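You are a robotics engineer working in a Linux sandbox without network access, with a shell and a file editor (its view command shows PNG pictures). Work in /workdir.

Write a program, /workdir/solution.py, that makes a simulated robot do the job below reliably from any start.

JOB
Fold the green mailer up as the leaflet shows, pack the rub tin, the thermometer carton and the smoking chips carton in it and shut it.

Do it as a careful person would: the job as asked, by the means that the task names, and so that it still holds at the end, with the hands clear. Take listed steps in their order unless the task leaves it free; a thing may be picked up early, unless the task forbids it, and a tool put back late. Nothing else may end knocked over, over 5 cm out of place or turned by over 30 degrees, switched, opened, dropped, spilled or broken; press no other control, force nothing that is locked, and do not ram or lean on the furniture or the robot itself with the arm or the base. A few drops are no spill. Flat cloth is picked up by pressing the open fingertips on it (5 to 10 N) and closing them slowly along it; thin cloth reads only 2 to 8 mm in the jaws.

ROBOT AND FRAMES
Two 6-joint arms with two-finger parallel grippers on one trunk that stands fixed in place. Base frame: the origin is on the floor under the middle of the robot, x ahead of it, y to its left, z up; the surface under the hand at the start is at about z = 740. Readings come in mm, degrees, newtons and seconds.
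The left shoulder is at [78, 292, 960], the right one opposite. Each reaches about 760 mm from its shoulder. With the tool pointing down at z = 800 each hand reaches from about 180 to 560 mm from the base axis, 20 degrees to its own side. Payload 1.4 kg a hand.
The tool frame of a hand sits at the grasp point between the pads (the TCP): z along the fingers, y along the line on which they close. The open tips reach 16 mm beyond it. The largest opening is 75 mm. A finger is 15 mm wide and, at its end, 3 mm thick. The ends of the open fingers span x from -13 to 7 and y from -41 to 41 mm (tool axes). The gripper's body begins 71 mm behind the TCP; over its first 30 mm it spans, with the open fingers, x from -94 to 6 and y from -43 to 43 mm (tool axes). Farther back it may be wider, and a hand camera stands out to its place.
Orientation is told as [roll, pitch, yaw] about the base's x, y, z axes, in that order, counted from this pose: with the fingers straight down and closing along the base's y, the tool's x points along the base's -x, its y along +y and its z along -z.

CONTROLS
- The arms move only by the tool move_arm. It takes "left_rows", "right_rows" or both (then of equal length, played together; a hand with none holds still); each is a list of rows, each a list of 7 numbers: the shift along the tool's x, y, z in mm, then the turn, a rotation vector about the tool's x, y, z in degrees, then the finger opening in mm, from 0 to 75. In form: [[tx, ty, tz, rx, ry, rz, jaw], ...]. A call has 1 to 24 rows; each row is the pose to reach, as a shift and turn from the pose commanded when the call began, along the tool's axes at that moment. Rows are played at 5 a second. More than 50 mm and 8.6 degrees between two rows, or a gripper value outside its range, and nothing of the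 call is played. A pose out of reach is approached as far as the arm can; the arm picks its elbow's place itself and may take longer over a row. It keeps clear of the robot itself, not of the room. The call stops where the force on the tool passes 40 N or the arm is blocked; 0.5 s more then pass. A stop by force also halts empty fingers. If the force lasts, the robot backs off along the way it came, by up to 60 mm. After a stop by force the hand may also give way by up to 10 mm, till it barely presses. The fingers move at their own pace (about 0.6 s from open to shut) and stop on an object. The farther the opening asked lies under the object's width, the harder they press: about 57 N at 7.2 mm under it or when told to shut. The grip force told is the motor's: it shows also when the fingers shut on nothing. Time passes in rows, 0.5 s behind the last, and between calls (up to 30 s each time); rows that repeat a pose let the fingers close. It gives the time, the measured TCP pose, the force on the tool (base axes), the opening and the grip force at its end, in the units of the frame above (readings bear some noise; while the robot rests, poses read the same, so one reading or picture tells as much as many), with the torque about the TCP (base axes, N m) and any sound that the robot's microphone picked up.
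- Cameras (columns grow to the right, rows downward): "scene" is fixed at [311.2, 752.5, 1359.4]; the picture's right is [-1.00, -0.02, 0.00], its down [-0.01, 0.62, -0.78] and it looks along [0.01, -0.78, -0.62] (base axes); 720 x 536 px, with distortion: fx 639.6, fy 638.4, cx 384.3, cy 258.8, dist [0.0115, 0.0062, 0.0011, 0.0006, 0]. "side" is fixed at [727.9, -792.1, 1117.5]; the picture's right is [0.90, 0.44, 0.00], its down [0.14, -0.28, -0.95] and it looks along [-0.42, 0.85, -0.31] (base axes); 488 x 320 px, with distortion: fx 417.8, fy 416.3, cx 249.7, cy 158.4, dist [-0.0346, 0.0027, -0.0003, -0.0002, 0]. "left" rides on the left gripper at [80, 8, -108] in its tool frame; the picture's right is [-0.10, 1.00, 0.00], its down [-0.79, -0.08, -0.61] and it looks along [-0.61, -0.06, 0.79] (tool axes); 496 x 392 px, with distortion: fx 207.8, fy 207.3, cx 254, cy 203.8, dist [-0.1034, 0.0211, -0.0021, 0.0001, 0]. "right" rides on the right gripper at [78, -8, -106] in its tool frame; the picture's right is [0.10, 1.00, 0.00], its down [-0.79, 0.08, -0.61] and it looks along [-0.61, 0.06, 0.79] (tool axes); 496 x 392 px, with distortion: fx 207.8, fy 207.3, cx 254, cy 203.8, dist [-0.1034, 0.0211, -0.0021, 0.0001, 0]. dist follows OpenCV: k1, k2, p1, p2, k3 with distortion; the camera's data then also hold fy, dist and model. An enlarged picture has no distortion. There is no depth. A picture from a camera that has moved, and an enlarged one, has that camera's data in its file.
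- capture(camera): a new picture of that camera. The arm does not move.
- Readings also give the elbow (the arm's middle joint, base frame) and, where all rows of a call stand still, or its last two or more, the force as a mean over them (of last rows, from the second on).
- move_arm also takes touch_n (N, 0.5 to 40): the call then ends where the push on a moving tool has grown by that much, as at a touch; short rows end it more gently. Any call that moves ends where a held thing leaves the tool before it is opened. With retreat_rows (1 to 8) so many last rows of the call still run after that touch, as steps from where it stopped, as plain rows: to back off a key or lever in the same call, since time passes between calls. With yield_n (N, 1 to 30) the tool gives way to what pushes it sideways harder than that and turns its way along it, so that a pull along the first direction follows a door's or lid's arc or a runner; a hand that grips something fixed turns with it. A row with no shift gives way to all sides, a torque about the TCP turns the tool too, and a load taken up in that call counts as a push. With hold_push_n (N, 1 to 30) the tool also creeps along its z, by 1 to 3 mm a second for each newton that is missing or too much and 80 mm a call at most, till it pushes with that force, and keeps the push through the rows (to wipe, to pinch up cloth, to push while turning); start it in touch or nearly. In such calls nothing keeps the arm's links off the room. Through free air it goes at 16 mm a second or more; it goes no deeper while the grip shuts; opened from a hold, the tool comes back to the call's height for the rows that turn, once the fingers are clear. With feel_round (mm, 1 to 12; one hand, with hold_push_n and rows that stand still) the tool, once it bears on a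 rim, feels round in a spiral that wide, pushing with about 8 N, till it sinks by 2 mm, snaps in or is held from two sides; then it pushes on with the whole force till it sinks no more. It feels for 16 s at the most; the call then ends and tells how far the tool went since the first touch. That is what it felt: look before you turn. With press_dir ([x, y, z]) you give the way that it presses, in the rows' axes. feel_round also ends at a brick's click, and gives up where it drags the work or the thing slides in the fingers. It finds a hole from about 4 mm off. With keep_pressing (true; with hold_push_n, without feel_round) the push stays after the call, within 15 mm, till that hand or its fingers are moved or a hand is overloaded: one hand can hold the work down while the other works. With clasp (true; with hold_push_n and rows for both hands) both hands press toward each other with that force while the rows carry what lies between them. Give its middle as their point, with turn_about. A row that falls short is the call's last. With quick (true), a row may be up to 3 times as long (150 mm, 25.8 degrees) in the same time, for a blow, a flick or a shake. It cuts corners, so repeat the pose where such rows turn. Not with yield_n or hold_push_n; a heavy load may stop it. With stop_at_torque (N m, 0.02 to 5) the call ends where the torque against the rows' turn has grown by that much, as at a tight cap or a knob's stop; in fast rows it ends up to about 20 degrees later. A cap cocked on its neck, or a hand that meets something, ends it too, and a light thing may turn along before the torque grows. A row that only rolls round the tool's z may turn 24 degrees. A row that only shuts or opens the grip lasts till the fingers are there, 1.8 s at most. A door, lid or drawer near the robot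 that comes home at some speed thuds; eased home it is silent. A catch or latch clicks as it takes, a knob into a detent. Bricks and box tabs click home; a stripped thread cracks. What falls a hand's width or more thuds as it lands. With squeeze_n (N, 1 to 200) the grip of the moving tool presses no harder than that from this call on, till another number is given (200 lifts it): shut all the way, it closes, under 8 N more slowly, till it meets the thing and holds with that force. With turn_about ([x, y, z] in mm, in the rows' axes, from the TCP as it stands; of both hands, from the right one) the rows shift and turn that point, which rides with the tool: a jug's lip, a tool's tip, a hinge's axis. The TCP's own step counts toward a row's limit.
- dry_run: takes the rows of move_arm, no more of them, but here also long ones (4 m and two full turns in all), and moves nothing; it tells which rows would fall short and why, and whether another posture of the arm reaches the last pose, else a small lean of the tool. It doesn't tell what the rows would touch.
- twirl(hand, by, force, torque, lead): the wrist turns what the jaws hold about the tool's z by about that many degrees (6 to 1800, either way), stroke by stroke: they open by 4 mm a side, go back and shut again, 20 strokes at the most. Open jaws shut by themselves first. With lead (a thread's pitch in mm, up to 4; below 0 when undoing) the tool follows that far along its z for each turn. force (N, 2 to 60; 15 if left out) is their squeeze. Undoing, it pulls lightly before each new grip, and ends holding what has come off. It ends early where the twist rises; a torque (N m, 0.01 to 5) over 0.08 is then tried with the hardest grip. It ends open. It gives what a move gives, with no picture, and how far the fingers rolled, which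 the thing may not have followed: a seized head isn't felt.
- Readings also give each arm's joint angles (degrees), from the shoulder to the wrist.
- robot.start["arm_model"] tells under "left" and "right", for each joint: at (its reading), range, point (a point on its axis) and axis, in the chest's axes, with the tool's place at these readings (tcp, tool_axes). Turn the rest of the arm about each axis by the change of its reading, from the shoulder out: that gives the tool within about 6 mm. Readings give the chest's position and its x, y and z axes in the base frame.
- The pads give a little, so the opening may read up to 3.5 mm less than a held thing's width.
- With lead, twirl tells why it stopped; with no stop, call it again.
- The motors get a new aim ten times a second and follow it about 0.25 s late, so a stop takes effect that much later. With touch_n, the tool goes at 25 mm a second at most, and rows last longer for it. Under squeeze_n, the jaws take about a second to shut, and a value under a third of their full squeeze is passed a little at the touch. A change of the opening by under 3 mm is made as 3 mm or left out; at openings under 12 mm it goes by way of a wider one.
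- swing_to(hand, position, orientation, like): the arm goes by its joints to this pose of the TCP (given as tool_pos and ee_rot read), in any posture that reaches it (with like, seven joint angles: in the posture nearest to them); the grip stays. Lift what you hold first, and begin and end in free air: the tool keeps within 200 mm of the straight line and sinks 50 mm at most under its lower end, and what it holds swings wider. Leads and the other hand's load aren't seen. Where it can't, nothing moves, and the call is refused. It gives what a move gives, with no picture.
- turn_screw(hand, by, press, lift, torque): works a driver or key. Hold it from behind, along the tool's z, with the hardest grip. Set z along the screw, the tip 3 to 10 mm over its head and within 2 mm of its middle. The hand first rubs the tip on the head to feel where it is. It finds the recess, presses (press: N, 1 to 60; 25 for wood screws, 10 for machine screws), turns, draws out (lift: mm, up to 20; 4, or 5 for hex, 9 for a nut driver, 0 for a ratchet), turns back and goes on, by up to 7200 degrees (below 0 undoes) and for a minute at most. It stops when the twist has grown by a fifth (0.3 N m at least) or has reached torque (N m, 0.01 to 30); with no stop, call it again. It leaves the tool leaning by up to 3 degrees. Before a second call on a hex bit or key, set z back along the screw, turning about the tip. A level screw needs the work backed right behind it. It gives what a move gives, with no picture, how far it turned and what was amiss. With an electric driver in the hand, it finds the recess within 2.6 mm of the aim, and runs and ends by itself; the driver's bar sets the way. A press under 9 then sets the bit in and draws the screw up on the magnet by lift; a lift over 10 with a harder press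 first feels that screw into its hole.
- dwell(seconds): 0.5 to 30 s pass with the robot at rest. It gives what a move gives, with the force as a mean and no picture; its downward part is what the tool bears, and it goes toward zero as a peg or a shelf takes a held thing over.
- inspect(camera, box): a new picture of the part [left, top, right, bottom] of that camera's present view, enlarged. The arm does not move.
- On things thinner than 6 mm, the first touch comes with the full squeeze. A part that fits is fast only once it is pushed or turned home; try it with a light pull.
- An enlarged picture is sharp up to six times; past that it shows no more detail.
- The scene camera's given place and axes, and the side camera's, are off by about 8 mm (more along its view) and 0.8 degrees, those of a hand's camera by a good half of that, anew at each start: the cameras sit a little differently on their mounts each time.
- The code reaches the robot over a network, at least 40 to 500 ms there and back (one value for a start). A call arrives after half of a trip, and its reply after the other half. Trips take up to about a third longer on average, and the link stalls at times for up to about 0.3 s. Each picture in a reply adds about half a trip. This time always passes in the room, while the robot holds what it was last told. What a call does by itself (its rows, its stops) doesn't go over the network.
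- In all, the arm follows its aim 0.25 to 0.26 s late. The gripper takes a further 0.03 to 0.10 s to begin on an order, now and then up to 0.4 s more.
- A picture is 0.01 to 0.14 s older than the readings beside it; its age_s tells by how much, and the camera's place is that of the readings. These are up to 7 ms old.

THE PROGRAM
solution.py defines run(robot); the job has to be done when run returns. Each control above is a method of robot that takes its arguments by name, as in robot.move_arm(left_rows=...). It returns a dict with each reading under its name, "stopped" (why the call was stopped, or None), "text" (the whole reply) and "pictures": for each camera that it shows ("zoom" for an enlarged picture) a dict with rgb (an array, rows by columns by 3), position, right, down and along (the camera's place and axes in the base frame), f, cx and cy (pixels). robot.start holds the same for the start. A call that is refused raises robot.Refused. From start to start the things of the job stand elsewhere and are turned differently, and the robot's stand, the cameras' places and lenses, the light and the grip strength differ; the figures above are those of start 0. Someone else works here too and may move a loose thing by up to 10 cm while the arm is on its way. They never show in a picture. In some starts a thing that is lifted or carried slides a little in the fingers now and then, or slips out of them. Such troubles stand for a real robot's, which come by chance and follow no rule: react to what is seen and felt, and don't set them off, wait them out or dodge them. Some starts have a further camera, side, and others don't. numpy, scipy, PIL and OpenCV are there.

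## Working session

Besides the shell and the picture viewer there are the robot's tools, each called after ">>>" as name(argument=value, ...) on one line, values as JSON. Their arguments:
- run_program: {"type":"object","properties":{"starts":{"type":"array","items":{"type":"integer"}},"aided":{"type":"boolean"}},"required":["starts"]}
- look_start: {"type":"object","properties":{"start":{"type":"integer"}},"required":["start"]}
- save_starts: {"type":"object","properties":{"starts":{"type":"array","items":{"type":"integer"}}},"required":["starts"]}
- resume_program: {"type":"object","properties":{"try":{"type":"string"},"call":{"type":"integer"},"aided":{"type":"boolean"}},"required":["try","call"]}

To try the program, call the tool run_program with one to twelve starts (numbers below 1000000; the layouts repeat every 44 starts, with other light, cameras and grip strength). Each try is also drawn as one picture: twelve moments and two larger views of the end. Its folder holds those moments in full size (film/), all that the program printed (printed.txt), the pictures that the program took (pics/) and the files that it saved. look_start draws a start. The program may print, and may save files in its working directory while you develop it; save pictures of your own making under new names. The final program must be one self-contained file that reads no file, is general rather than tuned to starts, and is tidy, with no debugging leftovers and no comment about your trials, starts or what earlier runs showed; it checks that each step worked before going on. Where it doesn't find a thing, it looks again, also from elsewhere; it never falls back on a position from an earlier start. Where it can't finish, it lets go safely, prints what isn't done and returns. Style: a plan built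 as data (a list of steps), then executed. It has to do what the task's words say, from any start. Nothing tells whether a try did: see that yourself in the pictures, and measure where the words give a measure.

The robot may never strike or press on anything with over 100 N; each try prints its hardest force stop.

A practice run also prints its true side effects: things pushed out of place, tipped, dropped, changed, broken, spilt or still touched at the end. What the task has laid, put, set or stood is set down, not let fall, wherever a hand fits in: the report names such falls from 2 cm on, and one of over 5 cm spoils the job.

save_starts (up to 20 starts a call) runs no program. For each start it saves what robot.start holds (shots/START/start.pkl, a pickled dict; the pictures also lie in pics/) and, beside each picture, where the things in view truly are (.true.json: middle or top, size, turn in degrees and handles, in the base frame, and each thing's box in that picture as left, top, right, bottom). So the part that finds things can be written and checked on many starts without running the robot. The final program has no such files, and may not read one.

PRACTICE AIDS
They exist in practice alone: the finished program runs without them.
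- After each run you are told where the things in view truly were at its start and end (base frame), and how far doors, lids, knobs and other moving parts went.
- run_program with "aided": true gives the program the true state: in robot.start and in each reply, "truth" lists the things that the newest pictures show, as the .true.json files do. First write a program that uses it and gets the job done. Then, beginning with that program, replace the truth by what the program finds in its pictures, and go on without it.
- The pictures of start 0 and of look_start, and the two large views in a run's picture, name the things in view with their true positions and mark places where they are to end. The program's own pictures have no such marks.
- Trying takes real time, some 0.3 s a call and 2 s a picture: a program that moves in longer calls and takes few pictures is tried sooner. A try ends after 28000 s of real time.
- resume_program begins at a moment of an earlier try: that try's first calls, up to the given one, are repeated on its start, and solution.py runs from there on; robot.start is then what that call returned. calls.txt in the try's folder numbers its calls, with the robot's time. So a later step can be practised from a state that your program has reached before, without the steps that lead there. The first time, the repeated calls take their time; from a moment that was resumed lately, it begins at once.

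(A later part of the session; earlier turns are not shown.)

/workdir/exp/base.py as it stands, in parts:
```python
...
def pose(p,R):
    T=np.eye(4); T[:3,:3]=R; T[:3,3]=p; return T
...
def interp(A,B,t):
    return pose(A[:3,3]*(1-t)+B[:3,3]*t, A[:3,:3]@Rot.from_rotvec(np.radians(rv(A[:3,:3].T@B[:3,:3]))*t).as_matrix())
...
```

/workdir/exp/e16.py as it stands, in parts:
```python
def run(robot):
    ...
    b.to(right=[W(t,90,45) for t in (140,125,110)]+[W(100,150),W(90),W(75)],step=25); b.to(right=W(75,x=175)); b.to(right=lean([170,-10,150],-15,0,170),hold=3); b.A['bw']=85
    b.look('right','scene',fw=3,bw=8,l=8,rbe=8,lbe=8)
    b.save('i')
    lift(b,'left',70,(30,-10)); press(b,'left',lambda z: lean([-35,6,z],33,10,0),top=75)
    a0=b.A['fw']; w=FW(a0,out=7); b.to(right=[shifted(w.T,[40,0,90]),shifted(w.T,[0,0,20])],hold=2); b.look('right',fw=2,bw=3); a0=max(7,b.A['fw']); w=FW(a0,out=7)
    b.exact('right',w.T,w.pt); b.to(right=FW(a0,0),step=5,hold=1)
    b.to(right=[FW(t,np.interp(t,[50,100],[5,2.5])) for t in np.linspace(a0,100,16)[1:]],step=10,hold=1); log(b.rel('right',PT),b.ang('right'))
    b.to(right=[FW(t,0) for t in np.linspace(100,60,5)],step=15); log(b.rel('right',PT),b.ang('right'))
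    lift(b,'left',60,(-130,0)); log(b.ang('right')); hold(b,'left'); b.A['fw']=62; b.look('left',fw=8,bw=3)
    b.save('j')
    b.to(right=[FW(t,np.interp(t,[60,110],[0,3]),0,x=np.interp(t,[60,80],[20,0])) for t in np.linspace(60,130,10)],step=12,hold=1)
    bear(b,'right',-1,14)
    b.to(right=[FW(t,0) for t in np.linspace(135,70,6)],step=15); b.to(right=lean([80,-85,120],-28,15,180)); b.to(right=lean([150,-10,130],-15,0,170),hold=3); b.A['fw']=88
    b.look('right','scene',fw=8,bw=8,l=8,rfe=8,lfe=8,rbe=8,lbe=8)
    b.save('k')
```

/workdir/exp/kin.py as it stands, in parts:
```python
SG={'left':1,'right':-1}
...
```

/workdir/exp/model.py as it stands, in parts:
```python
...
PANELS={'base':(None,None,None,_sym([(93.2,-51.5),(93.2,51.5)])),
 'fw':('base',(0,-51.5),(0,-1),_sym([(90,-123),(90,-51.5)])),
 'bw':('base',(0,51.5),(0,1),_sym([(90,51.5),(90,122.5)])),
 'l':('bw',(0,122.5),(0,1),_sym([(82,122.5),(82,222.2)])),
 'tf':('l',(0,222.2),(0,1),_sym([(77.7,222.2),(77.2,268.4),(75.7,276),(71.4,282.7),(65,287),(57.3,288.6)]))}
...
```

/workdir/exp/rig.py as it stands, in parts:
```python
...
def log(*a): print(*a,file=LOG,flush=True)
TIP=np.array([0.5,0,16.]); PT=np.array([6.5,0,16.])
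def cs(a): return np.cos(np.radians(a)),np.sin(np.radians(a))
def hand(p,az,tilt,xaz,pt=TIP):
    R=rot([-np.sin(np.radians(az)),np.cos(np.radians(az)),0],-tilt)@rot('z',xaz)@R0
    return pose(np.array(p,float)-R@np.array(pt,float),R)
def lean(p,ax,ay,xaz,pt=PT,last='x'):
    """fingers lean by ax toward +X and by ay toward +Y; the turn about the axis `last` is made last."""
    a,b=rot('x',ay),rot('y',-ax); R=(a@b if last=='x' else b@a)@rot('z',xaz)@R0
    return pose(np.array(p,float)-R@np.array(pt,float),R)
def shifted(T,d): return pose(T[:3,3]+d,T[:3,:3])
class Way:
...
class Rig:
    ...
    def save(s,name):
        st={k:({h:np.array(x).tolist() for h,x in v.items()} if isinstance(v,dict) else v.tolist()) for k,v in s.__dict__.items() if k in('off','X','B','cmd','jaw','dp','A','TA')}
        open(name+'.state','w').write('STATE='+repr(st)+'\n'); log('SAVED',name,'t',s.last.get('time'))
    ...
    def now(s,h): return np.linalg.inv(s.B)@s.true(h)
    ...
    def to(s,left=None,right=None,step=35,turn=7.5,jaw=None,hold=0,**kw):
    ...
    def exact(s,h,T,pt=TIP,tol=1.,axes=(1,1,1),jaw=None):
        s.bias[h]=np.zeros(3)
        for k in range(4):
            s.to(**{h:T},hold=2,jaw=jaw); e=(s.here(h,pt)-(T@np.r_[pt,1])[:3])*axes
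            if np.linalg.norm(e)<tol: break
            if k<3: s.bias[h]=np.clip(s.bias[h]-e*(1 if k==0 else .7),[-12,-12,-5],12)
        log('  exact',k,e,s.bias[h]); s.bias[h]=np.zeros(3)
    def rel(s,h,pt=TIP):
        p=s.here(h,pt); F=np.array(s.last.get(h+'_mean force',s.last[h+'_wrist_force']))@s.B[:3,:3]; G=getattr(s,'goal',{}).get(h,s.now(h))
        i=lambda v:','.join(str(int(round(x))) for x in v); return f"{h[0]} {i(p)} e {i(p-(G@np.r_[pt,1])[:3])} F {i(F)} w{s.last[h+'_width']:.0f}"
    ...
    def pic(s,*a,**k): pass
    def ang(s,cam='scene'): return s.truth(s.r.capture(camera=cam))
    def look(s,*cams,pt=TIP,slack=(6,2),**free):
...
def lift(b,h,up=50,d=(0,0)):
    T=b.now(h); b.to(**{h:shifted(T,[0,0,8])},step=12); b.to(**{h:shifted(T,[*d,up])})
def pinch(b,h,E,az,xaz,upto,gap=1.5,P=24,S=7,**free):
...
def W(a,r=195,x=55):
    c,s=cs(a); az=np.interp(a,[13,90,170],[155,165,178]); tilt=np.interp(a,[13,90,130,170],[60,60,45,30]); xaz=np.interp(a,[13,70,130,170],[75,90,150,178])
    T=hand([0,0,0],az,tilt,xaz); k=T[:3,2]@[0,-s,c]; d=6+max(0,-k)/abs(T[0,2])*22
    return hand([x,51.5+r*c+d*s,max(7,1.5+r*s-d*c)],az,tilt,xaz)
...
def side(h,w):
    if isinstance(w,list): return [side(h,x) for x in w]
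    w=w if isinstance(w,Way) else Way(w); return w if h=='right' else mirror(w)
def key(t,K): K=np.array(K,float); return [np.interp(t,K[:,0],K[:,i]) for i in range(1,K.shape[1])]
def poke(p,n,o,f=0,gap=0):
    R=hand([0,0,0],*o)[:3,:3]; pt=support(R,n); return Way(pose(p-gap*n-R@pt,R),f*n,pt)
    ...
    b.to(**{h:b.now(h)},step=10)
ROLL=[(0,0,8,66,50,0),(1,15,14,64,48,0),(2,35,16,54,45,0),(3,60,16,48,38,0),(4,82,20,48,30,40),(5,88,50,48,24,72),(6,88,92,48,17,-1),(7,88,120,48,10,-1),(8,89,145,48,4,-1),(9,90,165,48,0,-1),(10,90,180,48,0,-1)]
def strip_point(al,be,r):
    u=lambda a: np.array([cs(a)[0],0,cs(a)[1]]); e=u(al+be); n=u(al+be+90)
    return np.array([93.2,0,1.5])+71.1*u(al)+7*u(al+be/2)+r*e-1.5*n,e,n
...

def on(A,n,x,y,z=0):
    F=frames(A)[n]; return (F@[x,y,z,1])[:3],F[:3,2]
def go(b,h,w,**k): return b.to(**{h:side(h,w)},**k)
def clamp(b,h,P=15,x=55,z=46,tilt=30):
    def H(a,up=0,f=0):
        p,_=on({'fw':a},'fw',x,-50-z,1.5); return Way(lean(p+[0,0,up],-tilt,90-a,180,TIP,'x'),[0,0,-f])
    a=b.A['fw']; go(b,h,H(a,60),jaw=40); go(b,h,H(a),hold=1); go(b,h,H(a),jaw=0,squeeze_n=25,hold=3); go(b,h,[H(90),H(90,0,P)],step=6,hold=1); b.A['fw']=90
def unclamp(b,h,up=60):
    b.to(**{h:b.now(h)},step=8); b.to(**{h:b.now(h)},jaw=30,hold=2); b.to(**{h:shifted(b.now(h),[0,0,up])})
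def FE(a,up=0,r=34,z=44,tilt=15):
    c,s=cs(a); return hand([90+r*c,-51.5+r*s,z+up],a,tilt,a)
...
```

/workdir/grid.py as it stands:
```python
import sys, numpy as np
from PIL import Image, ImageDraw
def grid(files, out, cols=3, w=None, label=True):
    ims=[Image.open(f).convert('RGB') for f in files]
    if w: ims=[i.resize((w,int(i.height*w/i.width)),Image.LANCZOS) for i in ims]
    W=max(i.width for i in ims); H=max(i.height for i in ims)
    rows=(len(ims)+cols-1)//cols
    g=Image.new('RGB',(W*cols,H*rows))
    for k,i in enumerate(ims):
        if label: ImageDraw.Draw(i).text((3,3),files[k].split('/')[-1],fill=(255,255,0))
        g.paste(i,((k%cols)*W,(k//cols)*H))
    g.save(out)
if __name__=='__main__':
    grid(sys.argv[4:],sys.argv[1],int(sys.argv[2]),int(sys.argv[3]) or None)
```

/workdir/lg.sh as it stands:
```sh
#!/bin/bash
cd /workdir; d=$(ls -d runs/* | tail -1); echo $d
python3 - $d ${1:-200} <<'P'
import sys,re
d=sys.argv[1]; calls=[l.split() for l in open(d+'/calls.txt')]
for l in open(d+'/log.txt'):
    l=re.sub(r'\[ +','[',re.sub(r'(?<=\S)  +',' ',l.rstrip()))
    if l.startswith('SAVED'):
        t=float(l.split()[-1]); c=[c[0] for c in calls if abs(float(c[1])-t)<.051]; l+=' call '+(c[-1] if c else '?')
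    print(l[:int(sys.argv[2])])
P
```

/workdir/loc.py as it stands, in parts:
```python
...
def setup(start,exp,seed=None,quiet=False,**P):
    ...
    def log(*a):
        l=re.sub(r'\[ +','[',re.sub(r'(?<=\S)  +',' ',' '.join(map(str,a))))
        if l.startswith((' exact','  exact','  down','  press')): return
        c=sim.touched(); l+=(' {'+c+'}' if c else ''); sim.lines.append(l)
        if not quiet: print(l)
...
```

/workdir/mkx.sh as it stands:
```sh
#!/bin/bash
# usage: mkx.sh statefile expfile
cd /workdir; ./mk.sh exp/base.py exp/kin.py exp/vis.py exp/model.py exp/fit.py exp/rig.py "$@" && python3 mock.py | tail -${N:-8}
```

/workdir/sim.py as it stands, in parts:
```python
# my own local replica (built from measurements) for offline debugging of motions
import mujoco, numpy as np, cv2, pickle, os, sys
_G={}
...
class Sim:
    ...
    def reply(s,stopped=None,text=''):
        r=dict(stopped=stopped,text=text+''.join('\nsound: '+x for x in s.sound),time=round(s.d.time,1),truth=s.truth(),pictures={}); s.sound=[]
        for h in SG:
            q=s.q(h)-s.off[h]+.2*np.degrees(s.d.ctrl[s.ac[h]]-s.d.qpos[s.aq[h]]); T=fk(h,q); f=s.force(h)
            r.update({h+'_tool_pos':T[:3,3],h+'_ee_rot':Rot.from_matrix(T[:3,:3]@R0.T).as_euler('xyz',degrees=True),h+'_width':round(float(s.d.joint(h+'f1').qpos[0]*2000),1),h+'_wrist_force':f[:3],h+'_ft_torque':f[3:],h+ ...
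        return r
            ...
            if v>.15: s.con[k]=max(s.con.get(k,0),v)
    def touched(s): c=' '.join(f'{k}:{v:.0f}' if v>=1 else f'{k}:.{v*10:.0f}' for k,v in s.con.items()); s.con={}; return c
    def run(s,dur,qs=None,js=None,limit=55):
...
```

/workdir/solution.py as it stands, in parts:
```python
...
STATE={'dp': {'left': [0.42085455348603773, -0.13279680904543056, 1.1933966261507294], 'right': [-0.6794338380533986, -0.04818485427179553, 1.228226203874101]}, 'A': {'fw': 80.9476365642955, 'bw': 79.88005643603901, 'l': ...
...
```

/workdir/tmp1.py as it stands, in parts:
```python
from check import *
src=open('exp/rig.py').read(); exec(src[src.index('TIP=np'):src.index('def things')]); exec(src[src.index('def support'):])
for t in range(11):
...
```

View /workdir/v/sim.png

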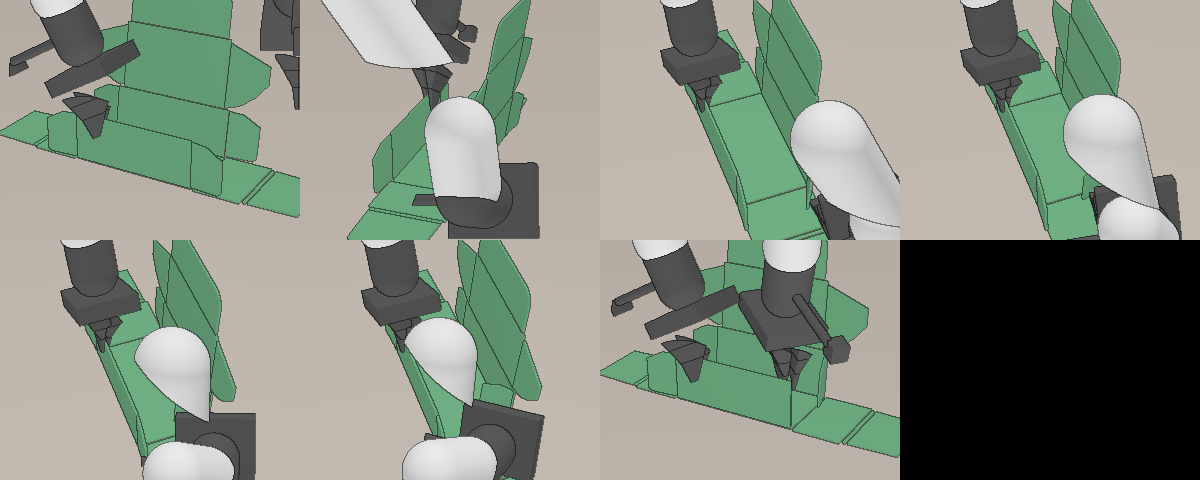

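```bash
cd /workdir && python3 - <<'E'
s=open('loc.py').read()
s=s.replace("c=sim.touched(); l+=","c=sim.touched(G.get('MUTE','^$')); l+=")
open('loc.py','w').write(s)
s=open('sim.py').read()
s=s.replace("def touched(s): c=' '.join(f'{k}:{v:.0f}' if v>=1 else f'{k}:.{v*10:.0f}' for k,v in s.con.items())","def touched(s,mute='^$'): c=' '.join(f'{k}:{v:.0f}' if v>=1 else f'{k}:.{v*10:.0f}' for k,v in s.con.items() if not re.search(mute,k))").replace("pickle, os, sys","pickle, os, sys, re")
open('sim.py','w').write(s)
s=open('exp/rig.py').read()
s=s[:s.index("def FE(a,up")]+'''
def EA(sy,a,wall,f=2.3,gap=0,r=38,up=0):
    n='rbe' if sy>0 else 'rfe'; p,n=on({PANELS[n][0]:wall,n:a},n,90+r,sy*(51.5+np.interp(a,[0,60,140],[14,13,16] if sy>0 else [18,18,18])))
    return poke(p+[0,0,up],n,key(a,[(0,178,58,100),(70,165,57,80),(150,140,58,55)] if sy>0 else [(0,120,32,18),(70,150,26,18),(150,190,20,18)]),f,gap)
def ear(b,h,sy,top=155):
    w=b.A['bw' if sy>0 else 'fw']; W=lambda a: np.interp(a,[0,60],[w,max(w,88)])
    go(b,h,[hand([200,20,90],165,45,85),EA(1,0,w,0,22,r=80,up=10)] if sy>0 else [hand([170,-50,100],150,25,30),EA(-1,0,w,0,22,up=45)],jaw=0); go(b,h,EA(sy,0,w,0,22),hold=1)
    go(b,h,[EA(sy,t,W(t),np.interp(t,[100,150],[2.3,3])) for t in np.linspace(0,top,17)],step=10,hold=1); log('ear',b.ang(h)); b.pic(az=-20,el=50)
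    go(b,h,[EA(sy,t,W(t),0) for t in np.linspace(top,70,7)],step=15); go(b,h,hand([160,5,40],165,55,80) if sy>0 else EA(-1,62,w,0,3,up=70))
'''
s=s.replace("P=15,x=55,z=46,tilt=30","P=18,x=50,z=48,tilt=30")
open('exp/rig.py','w').write(s)
E
cat > exp/s18.py <<'E'
MUTE=r'[LR](tip|mid).\|fw'
def run(robot):
    b=Rig(robot,STATE); log(b.ang())
    for h,o in (('right','left'),('left','right')):
        clamp(b,o); log('clamp',b.rel(o),b.ang()); b.look(bw=1)
        ear(b,h,1); log(b.ang())
        ear(b,h,-1); log(b.ang())
        go(b,h,lean([170,-40,130],-20,0,150)); unclamp(b,o); go(b,o,lean([170,-40,130],-20,0,150)); b.look(fw=1)
    b.save('ears')
E
K="new:fw=81,bw=80,rfe=(-5,20,-5),lfe=(-5,20,-5),rbe=(-8,25,-8),lbe=(-8,25,-8)"; python3 loc.py $K exp/s18.py 2>&1 | cut -c1-250
```

```text
fw=81 bw=80 rfe=-5 rbe=-8 lfe=-5 lbe=-8 x=392 y=5 yaw=-90
clamp l -59,-60,38 e -9,-8,-10 F 0,-1,18 w3 fw=90
ear rbe=149 x=395 y=7 yaw=-88 {Rtip+|rbe:4}
bw=84 rbe=81 {Rtip+|rbe:3}
ear rfe=155 rbe=79 x=393 {Rtip+|rfe:4 Rtip-|rfe:4 Rroot-|fw:3 Rroot-|rfe:.8}
rfe=84 {Rroot-|fw:.5 Rtip-|rfe:4 Rroot-|rfe:1 Rtip+|rfe:.5}
clamp r 60,-60,37 e 10,-8,-11 F 0,-1,18 w3 rfe=81 rbe=76
ear bw=80 lbe=149 x=395 yaw=-91 {Ltip-|lbe:4}
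bw=85 lbe=81 {Ltip-|lbe:3}
ear rfe=79 lfe=154 lbe=79 y=5 {Ltip-|lfe:4 Ltip+|lfe:4 Lroot+|fw:2}
lfe=84 x=394 {Ltip+|lfe:5 Lroot+|fw:.7 Ltip-|lfe:.5}
SAVED ears 84 fw=88 rbe=75 lfe=82 lbe=77
real 7 sim 84
```

```bash
cd /workdir && cat > exp/s19.py <<'E'
MUTE=r'[LR](tip|mid).\|fw'
# t, outer wall, roll, radius on the inner wall, tilt, lean to the front, jaw
ROLL=[(0,0,14,58,66,0,0),(1,15,20,56,62,0,0),(2,35,22,52,52,5,0),(3,60,22,48,42,12,0),(4,86,24,48,32,20,40),(5,90,55,48,24,26,72),(6,90,92,48,17,28,0),(7,90,120,48,10,28,0),(8,90,145,48,4,28,0),(9,90,165,48,0,28,0),(10,90,180,48,0,28,0)]
def SW(t,f=1,out=0,y=0,b0=14):
    al,be,r,tilt,ay,jaw=key(t,ROLL); be+=(b0-14)*max(0,1-t); p,e,n=strip_point(al,be,r+out); p[1]=y
    p=p-max(0,69.3-r)*np.tan(np.radians(max(0,90-tilt-al-be)))*n
    if t>5: jaw=min(72,(95+np.interp(t,[5,6,8,10],[30,8,2,0])-p[0])/cs(tilt)[0])
    R=lean([0,0,0],-tilt,ay,90,last='y')[:3,:3]; pt=np.array([np.interp(t,[1,4],[.5,5]),jaw/2+1.7+1.7*np.tanh(3*n@R[:,1]),17.5])
    F=np.interp(t,[3,5],[1.6,2.5])*n+np.interp(t,[2,3,5,6,8],[-1.5,0,0,1,0])*e if t<=6 else np.array([np.interp(t,[6,8],[-1,0]),0,-3.5])
    return Way(pose(p-R@pt,R),F*f,pt,jaw)
def run(robot):
    b=Rig(robot,STATE); log(b.ang()); h='right'
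    clamp(b,'left')
    w=SW(0,0,out=24); b.to(right=[shifted(w.T,[0,0,60]),w],jaw=0,hold=1,squeeze_n=40); t0=0
    for t in (0,1,2,3,4,5,6,7,8,9,10):
        ws=[SW(x) for x in np.linspace(t0,t,4)[1:]]; b.to(right=ws,step=14,hold=1); t0=t; log(t,b.rel('right',ws[-1].pt),b.ang('right')); b.pic(az=-90,el=8,at=(90,0,80),fov=350)
    b.to(right=ws[-1].T,jaw=0,hold=3); log(b.rel('right'),b.ang('right'))
    b.to(right=b.now('right'),jaw=40,hold=2); lift(b,'right',90); log(b.ang('right'))
    b.pic(az=-120,el=40)
E
K="new:fw=84,bw=82,rfe=78,lfe=78,rbe=74,lbe=74,riw=14,liw=14"; python3 loc.py $K exp/s19.py 2>&1 | cut -c1-250
```

```text
fw=84 bw=82 rfe=78 rbe=74 riw=14 lfe=78 lbe=74 liw=14 x=392 y=5 yaw=-90
0 r 234,2,18 e 6,2,5 F 8,1,1 w-0 fw=90 bw=84 {Rtip+|riw:8}
1 r 215,2,59 e 0,2,5 F 5,2,1 w-0 row=3 rwt=9 riw=36 {Rtip+|riw:7}
2 r 185,0,90 e 0,0,0 F 3,2,0 w0 row=13 rwt=11 riw=49 y=7 {Rtip+|riw:4 Rtip-|riw:2}
3 r 134,-1,121 e -5,-1,4 F 1,2,0 w0 row=3 rwt=-0 riw=24 {Rtip-|riw:2 Rtip+|riw:.7 rfe|row:14}
4 r 77,-3,126 e -5,-3,1 F 0,2,0 w40 
5 r 51,-7,102 e 0,-7,-6 F 0,0,1 w72 
6 r 44,-10,68 e 4,-10,-10 F 1,-1,0 w66 
7 r 53,-12,41 e 8,-12,-13 F 1,-1,0 w56 
8 r 67,-12,24 e 9,-12,-12 F 1,-1,0 w39 
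9 r 80,-12,17 e 8,-12,-11 F 1,-1,0 w24 
10 r 90,-12,15 e 6,-12,-9 F -1,0,1 w10 rfe=80 {Rtip-|rbe:1 Rroot+|rfe:.3}
r 89,-4,22 e -1,-8,-7 F -2,-1,-3 w3 rfe=90 rbe=85 {Rroot+|rfe:10 Rtip-|rbe:4 Rtip-|rfe:10 Rmid-|rfe:9 Rroot-|rfe:8 Rtip+|rfe:9 Rmid+|rfe:8}
rfe=84 rbe=79 {Rtip-|rfe:10 Rmid-|rfe:9 Rroot-|rfe:4 Rtip+|rfe:6 Rmid+|rfe:8 Rroot+|rfe:10 Rtip-|rbe:.4}
real 3 sim 35
```

View /workdir/v/sim.png

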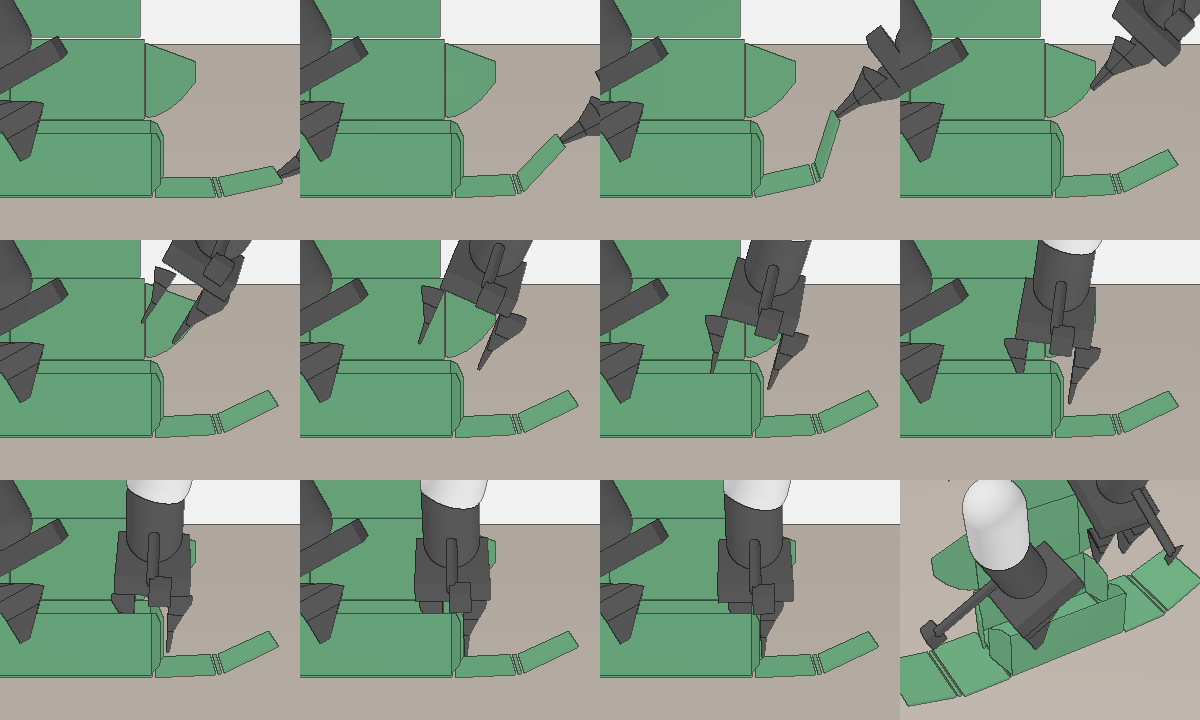

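```bash
cd /workdir && python3 - <<'E'
s=open('exp/s19.py').read()
s=s.replace("w=SW(0,0,out=24); b.to(right=[shifted(w.T,[0,0,60]),w],jaw=0,hold=1,squeeze_n=40); t0=0","U=lambda x,z: lean([x,0,z],-66,0,90,TIP,last='y'); b.to(right=[U(252,60),U(252,6)],jaw=0,hold=1,squeeze_n=40); b.to(right=U(227,6),hold=1,step=10); t0=.3")
s=s.replace("for t in (0,1,2,","for t in (1,2,")
open('exp/s19.py','w').write(s)
E
K="new:fw=84,bw=82,rfe=88,lfe=88,rbe=80,lbe=80,riw=14,liw=14"; python3 loc.py $K exp/s19.py 2>&1 | cut -c1-250
```

```text
fw=84 bw=82 rfe=88 rbe=80 riw=14 lfe=88 lbe=80 liw=14 x=392 y=5 yaw=-90
1 r 211,0,55 e -4,0,1 F 1,2,-2 w-0 fw=90 bw=84 row=12 rwt=5 riw=24 {Rplate|table:2 Rtip+|riw:1}
2 r 184,-2,90 e -2,-2,0 F 3,1,0 w-0 row=29 rwt=7 riw=29 {Rtip+|riw:2}
3 r 136,-2,120 e -3,-2,3 F 2,1,1 w-0 rbe=83 row=54 riw=31 {Rtip+|riw:2 rbe|row:.5}
4 r 77,-3,128 e -5,-3,3 F 1,1,1 w40 rbe=88 row=82 {Rtip+|riw:2 rbe|row:.5 rfe|row:.2}
5 r 47,-3,110 e -5,-3,3 F 1,0,3 w72 rfe=90 rbe=90 row=90 rwt=12 riw=44 {rbe|row:.8 Rtip+|riw:2 rfe|row:.3}
6 r 38,-4,76 e -2,-4,-1 F 1,-1,3 w66 riw=81 {rbe|row:.8 Rtip+|riw:3 rfe|row:1}
7 r 46,-4,50 e 1,-4,-4 F 1,-1,3 w56 rwt=23 riw=100 {rbe|row:.5 Rtip+|riw:3}
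8 r 59,-4,33 e 1,-4,-3 F 1,-1,3 w39 row=88 rwt=47 {rbe|row:.8 Rtip+|riw:3 rfe|riw:2 rbe|riw:2 Rtip-|row:3}
9 r 73,-4,26 e 1,-4,-2 F 1,-1,4 w24 rwt=64 {rfe|riw:3 rbe|row:.7 Rtip+|riw:4 rfe|row:.3 Rtip-|row:2 rbe|riw:2 Rmid-|row:.9}
   >> sound: click r {rfe|riw:.3 rbe|row:.8 Rtip-|row:2 Rmid-|row:6 Rtip+|riw:4 Rroot-|row:2 rfe|rwt:2 rbe|rwt:9}
10 r 85,-4,23 e 1,-4,-2 F -1,0,4 w11 row=90 rwt=89 riw=90
r 90,2,28 e 0,-1,0 F -1,0,1 w10  {rfe|rwt:3 rbe|row:.5 rbe|rwt:6 Rtip-|row:7 Rmid-|row:17 Rtip+|riw:13 Rroot-|row:17 Rmid+|riw:16 Rroot+|riw:16 rfe|riw:.7}
 {rfe|rwt:3 rfe|riw:1 rbe|row:.7 rbe|rwt:5 rbe|riw:.6 Rtip-|row:7 Rmid-|row:17 Rroot-|row:17 Rtip+|riw:13 Rmid+|riw:14 Rroot+|riw:14}
real 3 sim 34
```

View /workdir/v/sim.png

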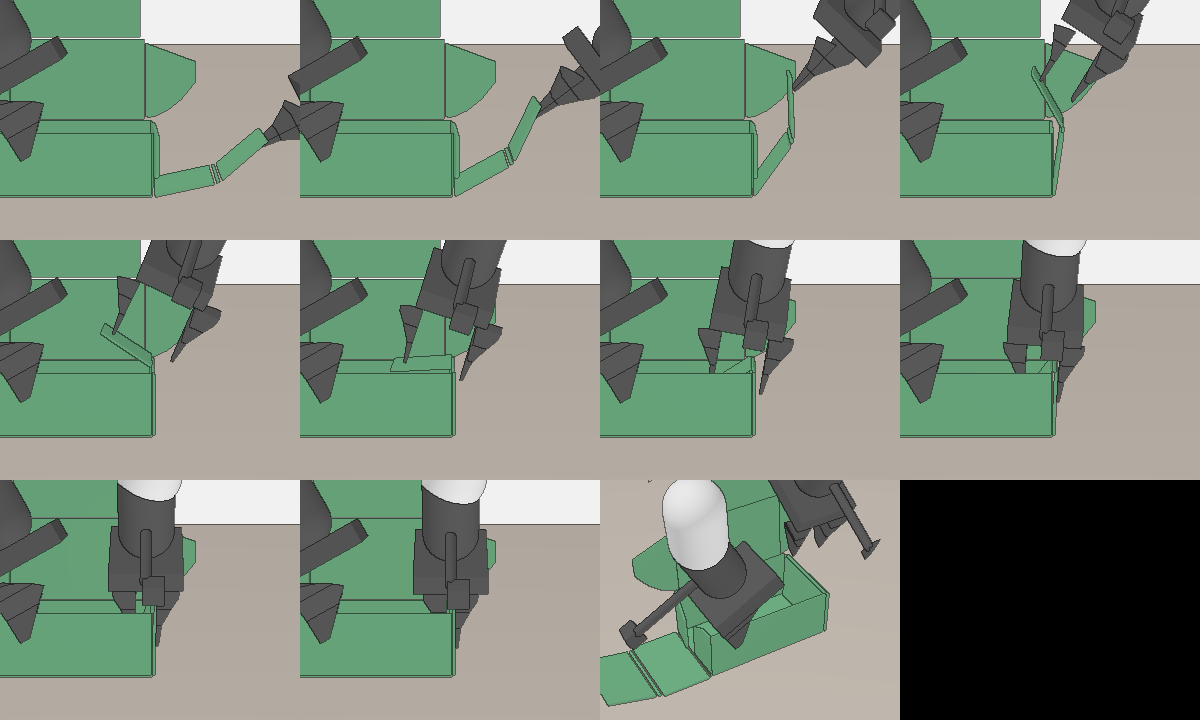

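```bash
cd /workdir && python3 - <<'E'
s=open('exp/rig.py').read()
i=s.index("ROLL=[(0,0,8"); j=s.index("def on(A,n")
roll='''ROLL=[(0,0,14,58,64,0,0),(1,15,24,56,60,0,0),(2,32,30,52,52,5,0),(3,57,32,48,42,12,0),(4,84,34,48,32,20,40),(5,90,58,48,24,26,72),(6,90,92,48,17,28,0),(7,90,120,48,10,28,0),(8,90,145,48,4,28,0),(9,90,165,48,0,28,0),(10,90,180,48,0,28,0)]
def strip_point(al,be,r):
    u=lambda a: np.array([cs(a)[0],0,cs(a)[1]]); e=u(al+be); n=u(al+be+90)
    return np.array([93.2,0,1.5])+71.1*u(al)+7*u(al+be/3)+r*e-1.5*n,e,n
def SW(t,f=1,y=0):
    al,be,r,tilt,ay,jaw=key(t,ROLL); p,e,n=strip_point(al,be,r); p[1]=y
    p=p-max(0,69.3-r)*np.tan(np.radians(max(0,90-tilt-al-be)))*n
    if t>5: jaw=min(72,(95+np.interp(t,[5,6,8,10],[30,8,2,0])-p[0])/cs(tilt)[0])
    R=lean([0,0,0],-tilt,ay,90,last='y')[:3,:3]; pt=np.array([np.interp(t,[1,4],[.5,5]),jaw/2+1.7+1.7*np.tanh(3*n@R[:,1]),17.5])
    F=np.interp(t,[3,5],[1.6,2.5])*n+np.interp(t,[2,3,5,6,8],[-1.5,0,0,1,0])*e if t<=6 else np.array([np.interp(t,[6,8],[-1,0]),0,-3.5])
    return Way(pose(p-R@pt,R),F*f,pt,jaw)
def under(b,h):
    s=h[0]; U=lambda x,z: side(h,lean([x,0,z],-63,0,90,TIP,last='y'))
    b.to(**{h:[U(262,70),U(258,22)]},jaw=0,hold=3,squeeze_n=40); b.look(h,**{s+'iw':4,s+'ow':2}); b.exact(h,U(254,7).T); b.to(**{h:U(227,7)},hold=1,step=10)
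'''
s=s[:i]+roll+s[j:]
s=s.replace("def ear(b,h,sy,top=155):","def ear(b,h,sy,top=168):").replace("(150,140,58,55)]","(170,130,56,48)]").replace("(150,190,20,18)]","(170,200,20,18)]")
open('exp/rig.py','w').write(s)
s=open('exp/e16.py').read()
s=s.replace("def run(robot):\n    b=Rig(robot,STATE)\n    b.to(left=lean([-190,-20,110],20,0,30))\n","""def walls(b):
    b.to(left=lean([-230,0,90],0,0,90),right=lean([230,0,90],0,0,90))
    for h,az in (('left',180),('right',0)): pinch(b,h,[-240.5*SG[h],0],az,90,38); lift(b,h,70); b.A[h[0]+'iw']=14
    b.to(left=lean([-190,-20,110],20,0,30),right=lean([120,-60,90],0,0,150))
""").replace("lift(b,'left',60,(-130,0)); log(b.ang('right'))","lift(b,'left',30,(0,15)); lift(b,'left',50,(-130,0)); log(b.ang('right'))")
s+='''
def run(robot):
    b=Rig(robot,STATE); walls(b); rest(b)
'''
open('exp/e18a.py','w').write(s)
open('exp/e18b.py','w').write('''MUTE=r'[LR](tip|mid).\\|(fw|base|.iw)'
def park(b,h): go(b,h,lean([175,-30,135],-15,0,160),hold=3)
def ears(b):
    for h,o in (('right','left'),('left','right')):
        b.look(o,fw=5); clamp(b,o); log('clamp',b.rel(o)); b.look(h,bw=5,l=3)
        ear(b,h,1); ear(b,h,-1); park(b,h); b.A.update({h[0]+'fe':88,h[0]+'be':85}); b.look(h,bw=5)
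        unclamp(b,o); park(b,o); b.A['fw']=86; b.save('ears'+h[0])
def roll(b,h,o):
    b.look(o,fw=5); clamp(b,o); under(b,h); b.save('under'+h[0]); t0=.3
    for t in (2,4,5,6,7,8,9,10):
        ws=side(h,[SW(x) for x in np.arange(t,t0,-1/3)[::-1]]); b.to(**{h:ws},step=14,hold=1); t0=t; log(t,b.rel(h,ws[-1].pt),b.ang(h))
        if t in(6,9): log(b.ang('scene'))
    b.to(**{h:ws[-1].T},jaw=0,hold=3); log(b.rel(h),b.ang(h))
    b.to(**{h:b.now(h)},jaw=40,hold=2); lift(b,h,90); park(b,h); log(b.ang(h),'|',b.ang('scene')); b.save('side'+h[0])
def rest(b):
    lift(b,'left',70); park(b,'left'); ears(b); roll(b,'right','left')
''')
E
cat exp/e18b.py exp/e18a.py > exp/e18.py; python3 loc.py runs/008_start16/a.state exp/e18.py 2>&1 | cut -c1-200
```

```text
  pinch l -162,1,-11 e 4,1,-16 F -1,0,23 w66 liw=37 x=392 y=4 yaw=-93 {Ltip+|table:10 Ltip-|lwt:24}
  pinch r 162,1,-10 e -4,1,-15 F 1,-1,23 w67 riw=37 liw=12 {Ltip-|lwt:6 Rtip-|table:12 Rtip+|rwt:25}
  pinch r 34,-47,-9 e -1,1,-15 F 1,-3,23 w70 fw=29 riw=12 {Rtip+|rwt:21 Rtip+|table:14}
  pinch r 116,30,-17 e 6,-15,-23 F -1,4,21 w65 fw=8 bw=47 rbe=6 {Rtip-|table:17 Rtip+|row:30 Rtip-|rbe:17 Rtip+|rbe:10}
r 55,78,195 e 0,0,0 F 0,2,0 w0 bw=18 rbe=-0 x=398 y=9 yaw=-89 {Rtip-|rbe:16 Rtip+|rbe:17 Rtip+|row:23 Rtip+|tf:5}
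SAVED h 98 bw=21 lwt=-4 liw=4 x=393 y=14
r 55,-69,155 e 0,0,0 F 0,2,0 w0 bw=19
r 40,-2,62 e 0,-2,0 F 0,-1,0 w0 
  bear r 73,-76,5 e 29,-59,-39 F 0,2,3 w-0 fw=4 l=-2
SAVED i 119 fw=7
r 20,-53,66 e -4,-7,3 F 3,-8,5 w-0 fw=87 bw=22 lwt=-0 liw=12 {Lplate|Rmid-:7}
r 21,-96,53 e 0,-6,-2 F -1,0,0 w-0 fw=53 bw=19 {Lplate|Rmid-:4}
fw=48 bw=22 x=398 y=17 yaw=-87 tilt=2
SAVED j 150 lwt=-4 liw=4 x=401 tilt=0
  bear r 16,4,21 e 7,2,-14 F -2,-3,7 w-0 fw=157 rfe=-13 lfe=-13 x=406 yaw=-85 {lfe|low:27 rfe|row:26}
SAVED k 163 fw=84 rfe=-0 lfe=-0 {rfe|row:26 lfe|low:27}
clamp l -69,-54,26 e -19,-2,-22 F 2,4,9 w0 {Ltip-|lfe:2 Ltip+|lfe:10 lfe|low:32 base|rfe:1 rfe|row:27}
ERR right out of reach [ 497.1 -170.8  741. ]
real 16 sim 175
```

```bash
cd /workdir && sed -i 's/+.2\*np.degrees(s.d.ctrl/+.1*np.degrees(s.d.ctrl/' sim.py && (cat exp/e18b.py; echo "def run(robot): b=Rig(robot,STATE); b.ang(); ears(b); roll(b,'right','left')") > exp/s20.py; K="new:fw=81,bw=80,rfe=(-5,20,-5),lfe=(-5,20,-5),rbe=(-8,25,-8),lbe=(-8,25,-8),riw=12,liw=12"; python3 loc.py $K exp/s20.py 2>&1 | cut -c1-200; ./mkx.sh runs/008_start16/a.state exp/e18.py
```

```text
clamp l -55,-55,42 e -5,-4,-6 F 0,-1,18 w3
ear fw=90 bw=72 rbe=160 x=395 y=7 yaw=-88 {Rtip+|rbe:4}
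ear bw=84 rfe=161 rbe=85 x=391 yaw=-90 {Rtip+|rbe:3 Rtip+|rfe:4 Rtip-|rfe:4 Rroot-|fw:1 Rroot-|rfe:2}
SAVED earsr 44 fw=87 rfe=86 rbe=83 {Rtip-|rfe:5 Rroot-|rfe:2 Rtip+|rfe:.4}
clamp r 55,-56,42 e 5,-4,-6 F 0,-1,18 w3
STOP force
ear fw=90 bw=70 rfe=83 lbe=159 x=394 y=5 yaw=-92 {Ltip-|lbe:4}
ear bw=85 rbe=81 lfe=162 lbe=85 x=391 yaw=-90 {Ltip-|lbe:3 Ltip-|lfe:3 Ltip+|lfe:4 Lroot+|fw:.8 Lroot+|lfe:2 Lmid+|lfe:3}
SAVED earsl 87 fw=88 rfe=82 lfe=86 lbe=83 {Ltip+|lfe:4 Lmid+|lfe:1 Lroot+|lfe:2 Ltip-|lfe:.3}
SAVED underr 102 fw=90 lfe=84
2 r 184,-2,87 e 0,-2,-2 F 3,1,0 w-0 row=28 rwt=9 riw=29 lbe=81 {rfe|row:9}
4 r 73,-3,126 e -5,-3,4 F 1,1,2 w40 rfe=89 rbe=89 row=85 riw=27 {rfe|row:3 rbe|row:.5}
5 r 47,-3,108 e -4,-3,2 F 1,0,3 w72 row=90 rwt=13 riw=45 {rfe|row:.7 rbe|row:.6}
6 r 40,-3,78 e -1,-3,0 F 2,-1,3 w64 riw=80 {rfe|row:.6 rbe|row:.8}

7 r 46,-3,53 e 0,-3,-2 F 1,-1,3 w54 rwt=21 riw=100 {rbe|row:.5 rfe|row:.4}
8 r 59,-3,37 e 0,-3,-2 F 1,-1,4 w38 row=88 rwt=46 {rfe|row:.5 rbe|row:1 rfe|riw:3 rbe|riw:3 Rtip-|row:5}
9 r 73,-3,31 e 0,-3,0 F 1,-2,5 w23 rwt=64 {rfe|row:.6 rfe|riw:4 rbe|row:.9 rbe|riw:2 Rtip-|row:3 Rmid-|row:1}

   >> sound: click r {rfe|row:.4 rbe|row:1 Rtip-|row:5 Rmid-|row:4 rfe|riw:.2 rbe|rwt:15 rfe|rwt:3}
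10 r 85,-3,28 e 0,-3,-1 F -1,0,4 w10 row=90 rwt=89 riw=91
r 89,2,32 e -1,-1,0 F -1,0,1 w10  {rfe|row:.3 rfe|rwt:3 rbe|row:.10 rbe|rwt:9 Rtip-|row:20 Rmid-|row:26}
riw=89 |  {rfe|row:.5 rfe|rwt:3 rbe|row:.8 rbe|rwt:4 Rtip-|row:15 Rmid-|row:25 rfe|riw:2 rbe|riw:.6}
SAVED sider 123 
real 9 sim 123
mock ok
```

>>> resume_program(try="008_start16", call=12, aided=true)

```text
start 16: the program crashed; ended at 230 s after 129 calls; force stops 0; side effects: none; picture: runs/031_start16/film.png
truly, at the start (base frame, mm): green mailer middle [384.0, 6.0, 741.0], turned -92.0 degrees; rub tin middle [377.0, 312.0, 748.0], turned 58.0 degrees; green mailer inside top [388.0, 6.0, 743.0], turned -92.0 degrees; thermometer carton middle [599.0, -280.0, 748.0], turned 98.0 degrees; smoking chips carton middle [612.0, 310.0, 748.0], turned -140.0 degrees; green mailer left wall top middle [391.0, 174.0, 741.0], turned to -0.0 degrees (shut 90.0, open 0.0); green mailer left outer wall middle [389.0, 135.0, 741.0], turned to -0.0 degrees (shut 90.0, open 0.0); green mailer left inner wall middle [393.0, 212.0, 741.0], turned to -0.0 degrees (shut 90.0, open 0.0); green mailer left front ear middle [303.0, 123.0, 741.0], turned to -0.0 degrees (shut 90.0, open 0.0); green mailer right front ear middle [294.0, -103.0, 741.0], turned to -0.0 degrees (shut 90.0, open 0.0); green mailer left back ear middle [474.0, 116.0, 741.0], turned to 0.0 degrees (shut 90.0, open 0.0); green mailer front wall middle [297.0, 10.0, 741.0], turned to 0.0 degrees (shut 90.0, open 0.0); green mailer right outer wall middle [379.0, -122.0, 741.0], turned to -0.0 degrees (shut 90.0, open 0.0); green mailer right wall top middle [377.0, -161.0, 741.0], turned to -0.0 degrees (shut 90.0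, open 0.0); green mailer back wall middle [471.0, 3.0, 741.0], turned to -0.0 degrees (shut 90.0, open 0.0); green mailer right inner wall middle [376.0, -199.0, 741.0], turned to -0.0 degrees (shut 90.0, open 0.0)
truly, at the end (base frame, mm): green mailer middle [394.0, 13.0, 741.0], turned -88.0 degrees; rub tin middle [377.0, 312.0, 748.0], turned 58.0 degrees; green mailer inside top [398.0, 13.0, 743.0], turned -88.0 degrees; thermometer carton middle [599.0, -280.0, 748.0], turned 98.0 degrees; smoking chips carton middle [612.0, 310.0, 748.0], turned -140.0 degrees; green mailer left front ear middle [309.0, 123.0, 757.0], turned to 1.3 degrees (shut 90.0, open 0.0); green mailer front wall middle [311.0, 11.0, 757.0], turned to 26.1 degrees (shut 90.0, open 0.0); green mailer right lid wing middle [470.0, -93.0, 860.0], turned to 0.0 degrees (shut 90.0, open 0.0); green mailer right front ear middle [315.0, -102.0, 756.0], turned to 0.0 degrees (shut 90.0, open 0.0); green mailer right back ear middle [458.0, -98.0, 774.0], turned to -8.2 degrees (shut 90.0, open 0.0); green mailer right outer wall middle [397.0, -116.0, 742.0], turned to 0.0 degrees (shut 90.0, open 0.0); green mailer right wall top middle [399.0, -155.0, 742.0], turned to 0.1 degrees (shut 90.0, open 0.0); green mailer left outer wall middle [390.0, 142.0, 742.0], turned to 0.0 degrees (shut 90.0, open 0.0); green mailer right inner wall middle [400.0, -193.0, 742.0], turned to 0.4 degrees (shut 90.0, open 0.0); green mailer left wall top middle [389.0, 181.0, 742.0], turned to -0.1 degrees (shut 90.0, open 0.0); green mailer lid middle [466.0, 15.0, 861.0], turned to 1.1 degrees (shut 90.0, open 0.0)
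truly, parts that move: green mailer left wall top turns from 90 (shut) to 0 (open) degrees: -0 at the start, -0.2 to 0.4 on the way, -0.1 at the end; green mailer left outer wall turns from 90 (shut) to 0 (open) degrees: -0 at the start, -0 to 0.1 on the way, 0 at the end; green mailer left inner wall turns from 90 (shut) to 0 (open) degrees: -0 at the start, -0.3 to 0.1 on the way, 0.1 at the end; green mailer left front ear turns from 90 (shut) to 0 (open) degrees: -0 at the start, -0 to 1.4 on the way, 1.3 at the end; green mailer right front ear turns from 90 (shut) to 0 (open) degrees: -0 at the start, -0 to -0 on the way, 0 at the end; green mailer left back ear turns from 90 (shut) to 0 (open) degrees: 0 at the start, -20 to 0 on the way, -8.2 at the end; green mailer front wall turns from 90 (shut) to 0 (open) degrees: 0 at the start, 0 to 56.2 on the way, 26.1 at the end; green mailer right outer wall turns from 90 (shut) to 0 (open) degrees: -0 at the start, -0 to 0.1 on the way, 0 at the end
Traceback (most recent call last):
  File "solution.py", line 489, in run
    b=Rig(robot,STATE); walls(b); rest(b)
                                  ~~~~^^^
  File "solution.py", line 453, in rest
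    lift(b,'left',70); park(b,'left'); ears(b); roll(b,'right','left')
                                       ~~~~^^^
  File "solution.py", line 442, in ears
    b.look(o,fw=5); clamp(b,o); log('clamp',b.rel(o)); b.look(h,bw=5,l=3)
                    ~~~~~^^^^^
  File "solution.py", line 425, in clamp
    a=b.A['fw']; go(b,h,H(a,60),jaw=40); go(b,h,H(a),hold=1); go(b,h,H(a),jaw=0,squeeze_n=25,hold=3); go(b,h,[H(90),H(90,0,P)],step=6,hold=1); b.A['fw']=90
                                         ~~^^^^^^^^^^^^^^^^^
  File "solution.py", line 421, in go
    def go(b,h,w,**k): return b.to(**{h:side(h,w)},**k)
                              ~~~~^^^^^^^^^^^^^^^^^^^^^
  File "solution.py", line 305, in to
    w=w if isinstance(w,Way) else Way(w); T=s.aim(h,w); j1=j if w.jaw is None else w.jaw; s.goal[h]=w.T
                                            ~~~~~^^^^^
  File "solution.py", line 297, in aim
    if (q<LIM[:,0]+1).any() or (q>LIM[:,1]-1).any(): raise RuntimeError(f'{h} limit {T[:3,3]} {q}')
                                                     ^^^^^^^^^^^^^^^^^^^^^^^^^^^^^^^^^^^^^^^^^^^^^^
RuntimeError: left limit [294.   71.7 771. ] [ 64.1  51.5 161.7 -91.  118.3 -58.8]
```

```bash
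cd /workdir && ./lg.sh 175 | grep -v -e exact; python3 grid.py v/a.png 4 320 $(ls runs/031_start16/pics/*.png | head -8); ls runs/031_start16/pics/*.png | head -8 | xargs -n1 basename | tr '\n' ' '
```

```text
runs/031_start16
  look ('left',) 254 381 dB [-1.9 -0.8] -0.2 [0.3 0.1 -1.6] | M[384, 6, 741] y-92 t0
  down l -167,1,10 e -1,1,4 F 0,0,7 w75 [-243. 0.4 5. ]
  pinch l -155,1,-4 e 10,1,-9 F 1,0,21 w44 M[385, 7, 742] y-92 t0
  look ('right',) 257 385 dB [0.3 3.3] 0.8 [-0.1 -0.6 -0.8] | M[385, 8, 742] y-92 t0
  down r 167,2,11 e 1,2,5 F -2,1,7 w75 [243.2 2. 5.7]
  pinch r 159,2,-3 e -7,2,-8 F 0,-1,22 w45 M[385, 7, 742] y-92 t0
  look ('right',) 159 308 dB [0.6 0.3] -0.1 [-0.1 -0.1 -3.3] | M[385, 8, 742] y-92 t0
  down r 34,-50,7 e -1,-2,2 F 1,0,5 w74 [33.8 -126.5 2.4]
  pinch r 33,-45,-2 e -2,3,-7 F 2,-2,22 w50 M[384, 8, 742] y-92 t0 fw=2
  press l -58,-11,-3 e -8,-11,-8 F -2,-3,27 w0
  look ('right',) 249 581 dB [-0.4 0.4] -0.4 fw=4~1 [0.1 -0.1 0.9] | M[386, 9, 741] y-93 t0 fw=4
  down r 112,45,8 e 2,0,2 F 0,1,4 w75 [112.1 121.2 2.4]
  pinch r 114,38,-3 e 4,-7,-9 F 3,1,22 w68 M[386, 9, 741] y-93 t0 rbe=12 fw=4 bw=51
  look ('right',) 154 173 dB [4.4 3. ] -0.0 bw=12~1 [-0.8 -0.5 -0.7] | M[386, 9, 741] y-93 t0 fw=4 bw=13
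r 64,87,185 e 9,8,-10 F 2,3,0 w0 M[386, 9, 741] y-93 t0 bw=78 fw=4 l=8
  press l -225,-5,2 e -3,-5,-3 F 0,0,22 w60
  look ('left',) 165 632 dB [-7. 4.9] 2.0 bw=39~1 [1.2 -0.8 5.1] | M[384, 13, 742] y-91 t0 bw=38
SAVED h t 145.6 call 87
r 55,-63,156 e 0,7,1 F 0,3,1 w0 M[384, 13, 742] y-91 t0 l=7
r 36,2,71 e -4,3,8 F 2,-4,2 w0 M[384, 13, 742] y-91 t0 l=3 bw=130 fw=4
  bear r 42,-20,44 e 2,-1,-1 F 1,3,12 w0 M[384, 13, 741] y-91 t0 l=12 bw=146 rbe=-19 fw=4 lbe=-19
  look ('right', 'scene') 432 939 dB [1.3 -8.8] -1.2 fw=5~2 bw=82~1 l=4~2 rbe=-3~2 lbe=0~8 [-0.1 1.4 4.8] [-2.4 1.5 4.3] | M[384, 13, 742] y-91 t0 lbe=-8 rbe=-8
SAVED i t 169.7 call 98
  press l -41,0,2 e -6,-6,-3 F -3,-1,27 w0
  look ('right',) 91 299 dB [3.3 3.9] -1.0 fw=6~2 bw=82~3 [-0.6 -0.7 1.1] | M[386, 13, 741] y-92 t0 fw=4 bw=81 lbe=-8 rbe=-8
r 24,-90,64 e 1,-44,1 F 4,-14,11 w0 M[387, 13, 741] y-91 t0 fw=56 bw=81 lbe=-8 rbe=-8
r 24,-110,48 e 3,-19,-8 F -3,0,0 w0 M[387, 13, 741] y-91 t0 fw=37 bw=81 lbe=-8 rbe=-8
M[394, 13, 741] y-88 t0 fw=26 lbe=-8 bw=79
  press l -224,-4,7 e -2,-4,2 F 0,0,25 w60
  look ('left',) 66 477 dB [0.9 7.6] 3.1 fw=63~7 bw=77~1 [-0.1 -1.3 5. ] | M[394, 13, 742] y-88 t0 fw=26 lbe=-8 bw=79
SAVED j t 208.3 call 126
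  bear r 41,-2,10 e 32,-5,-26 F 1,-3,4 w0 M[394, 13, 742] y-88 t0 fw=26 bw=79 rbe=-8 lbe=-8
  look ('right', 'scene') 534 1127 dB [5.3 -3.4] 3.9 fw=32~2 bw=78~1 l=3~1 rfe=2~2 lfe=2~3 rbe=-5~1 lbe=0~8 [-0.8 -0.1 -1.5] [-2.5 10.2 0.4] | M[394, 13, 742] y-88 t0 lbe=-8 r
SAVED k t 221.9 call 135
  look ('left',) 219 587 dB [2.3 6.5] -0.1 fw=30~1 [-0.4 -1.1 -2.6] | M[394, 13, 741] y-88 t0 rbe=-8 lbe=-8
015_right.png 019_left.png 031_left.png 038_right.png 050_right.png 059_right.png 068_right.png 082_right.png 
```

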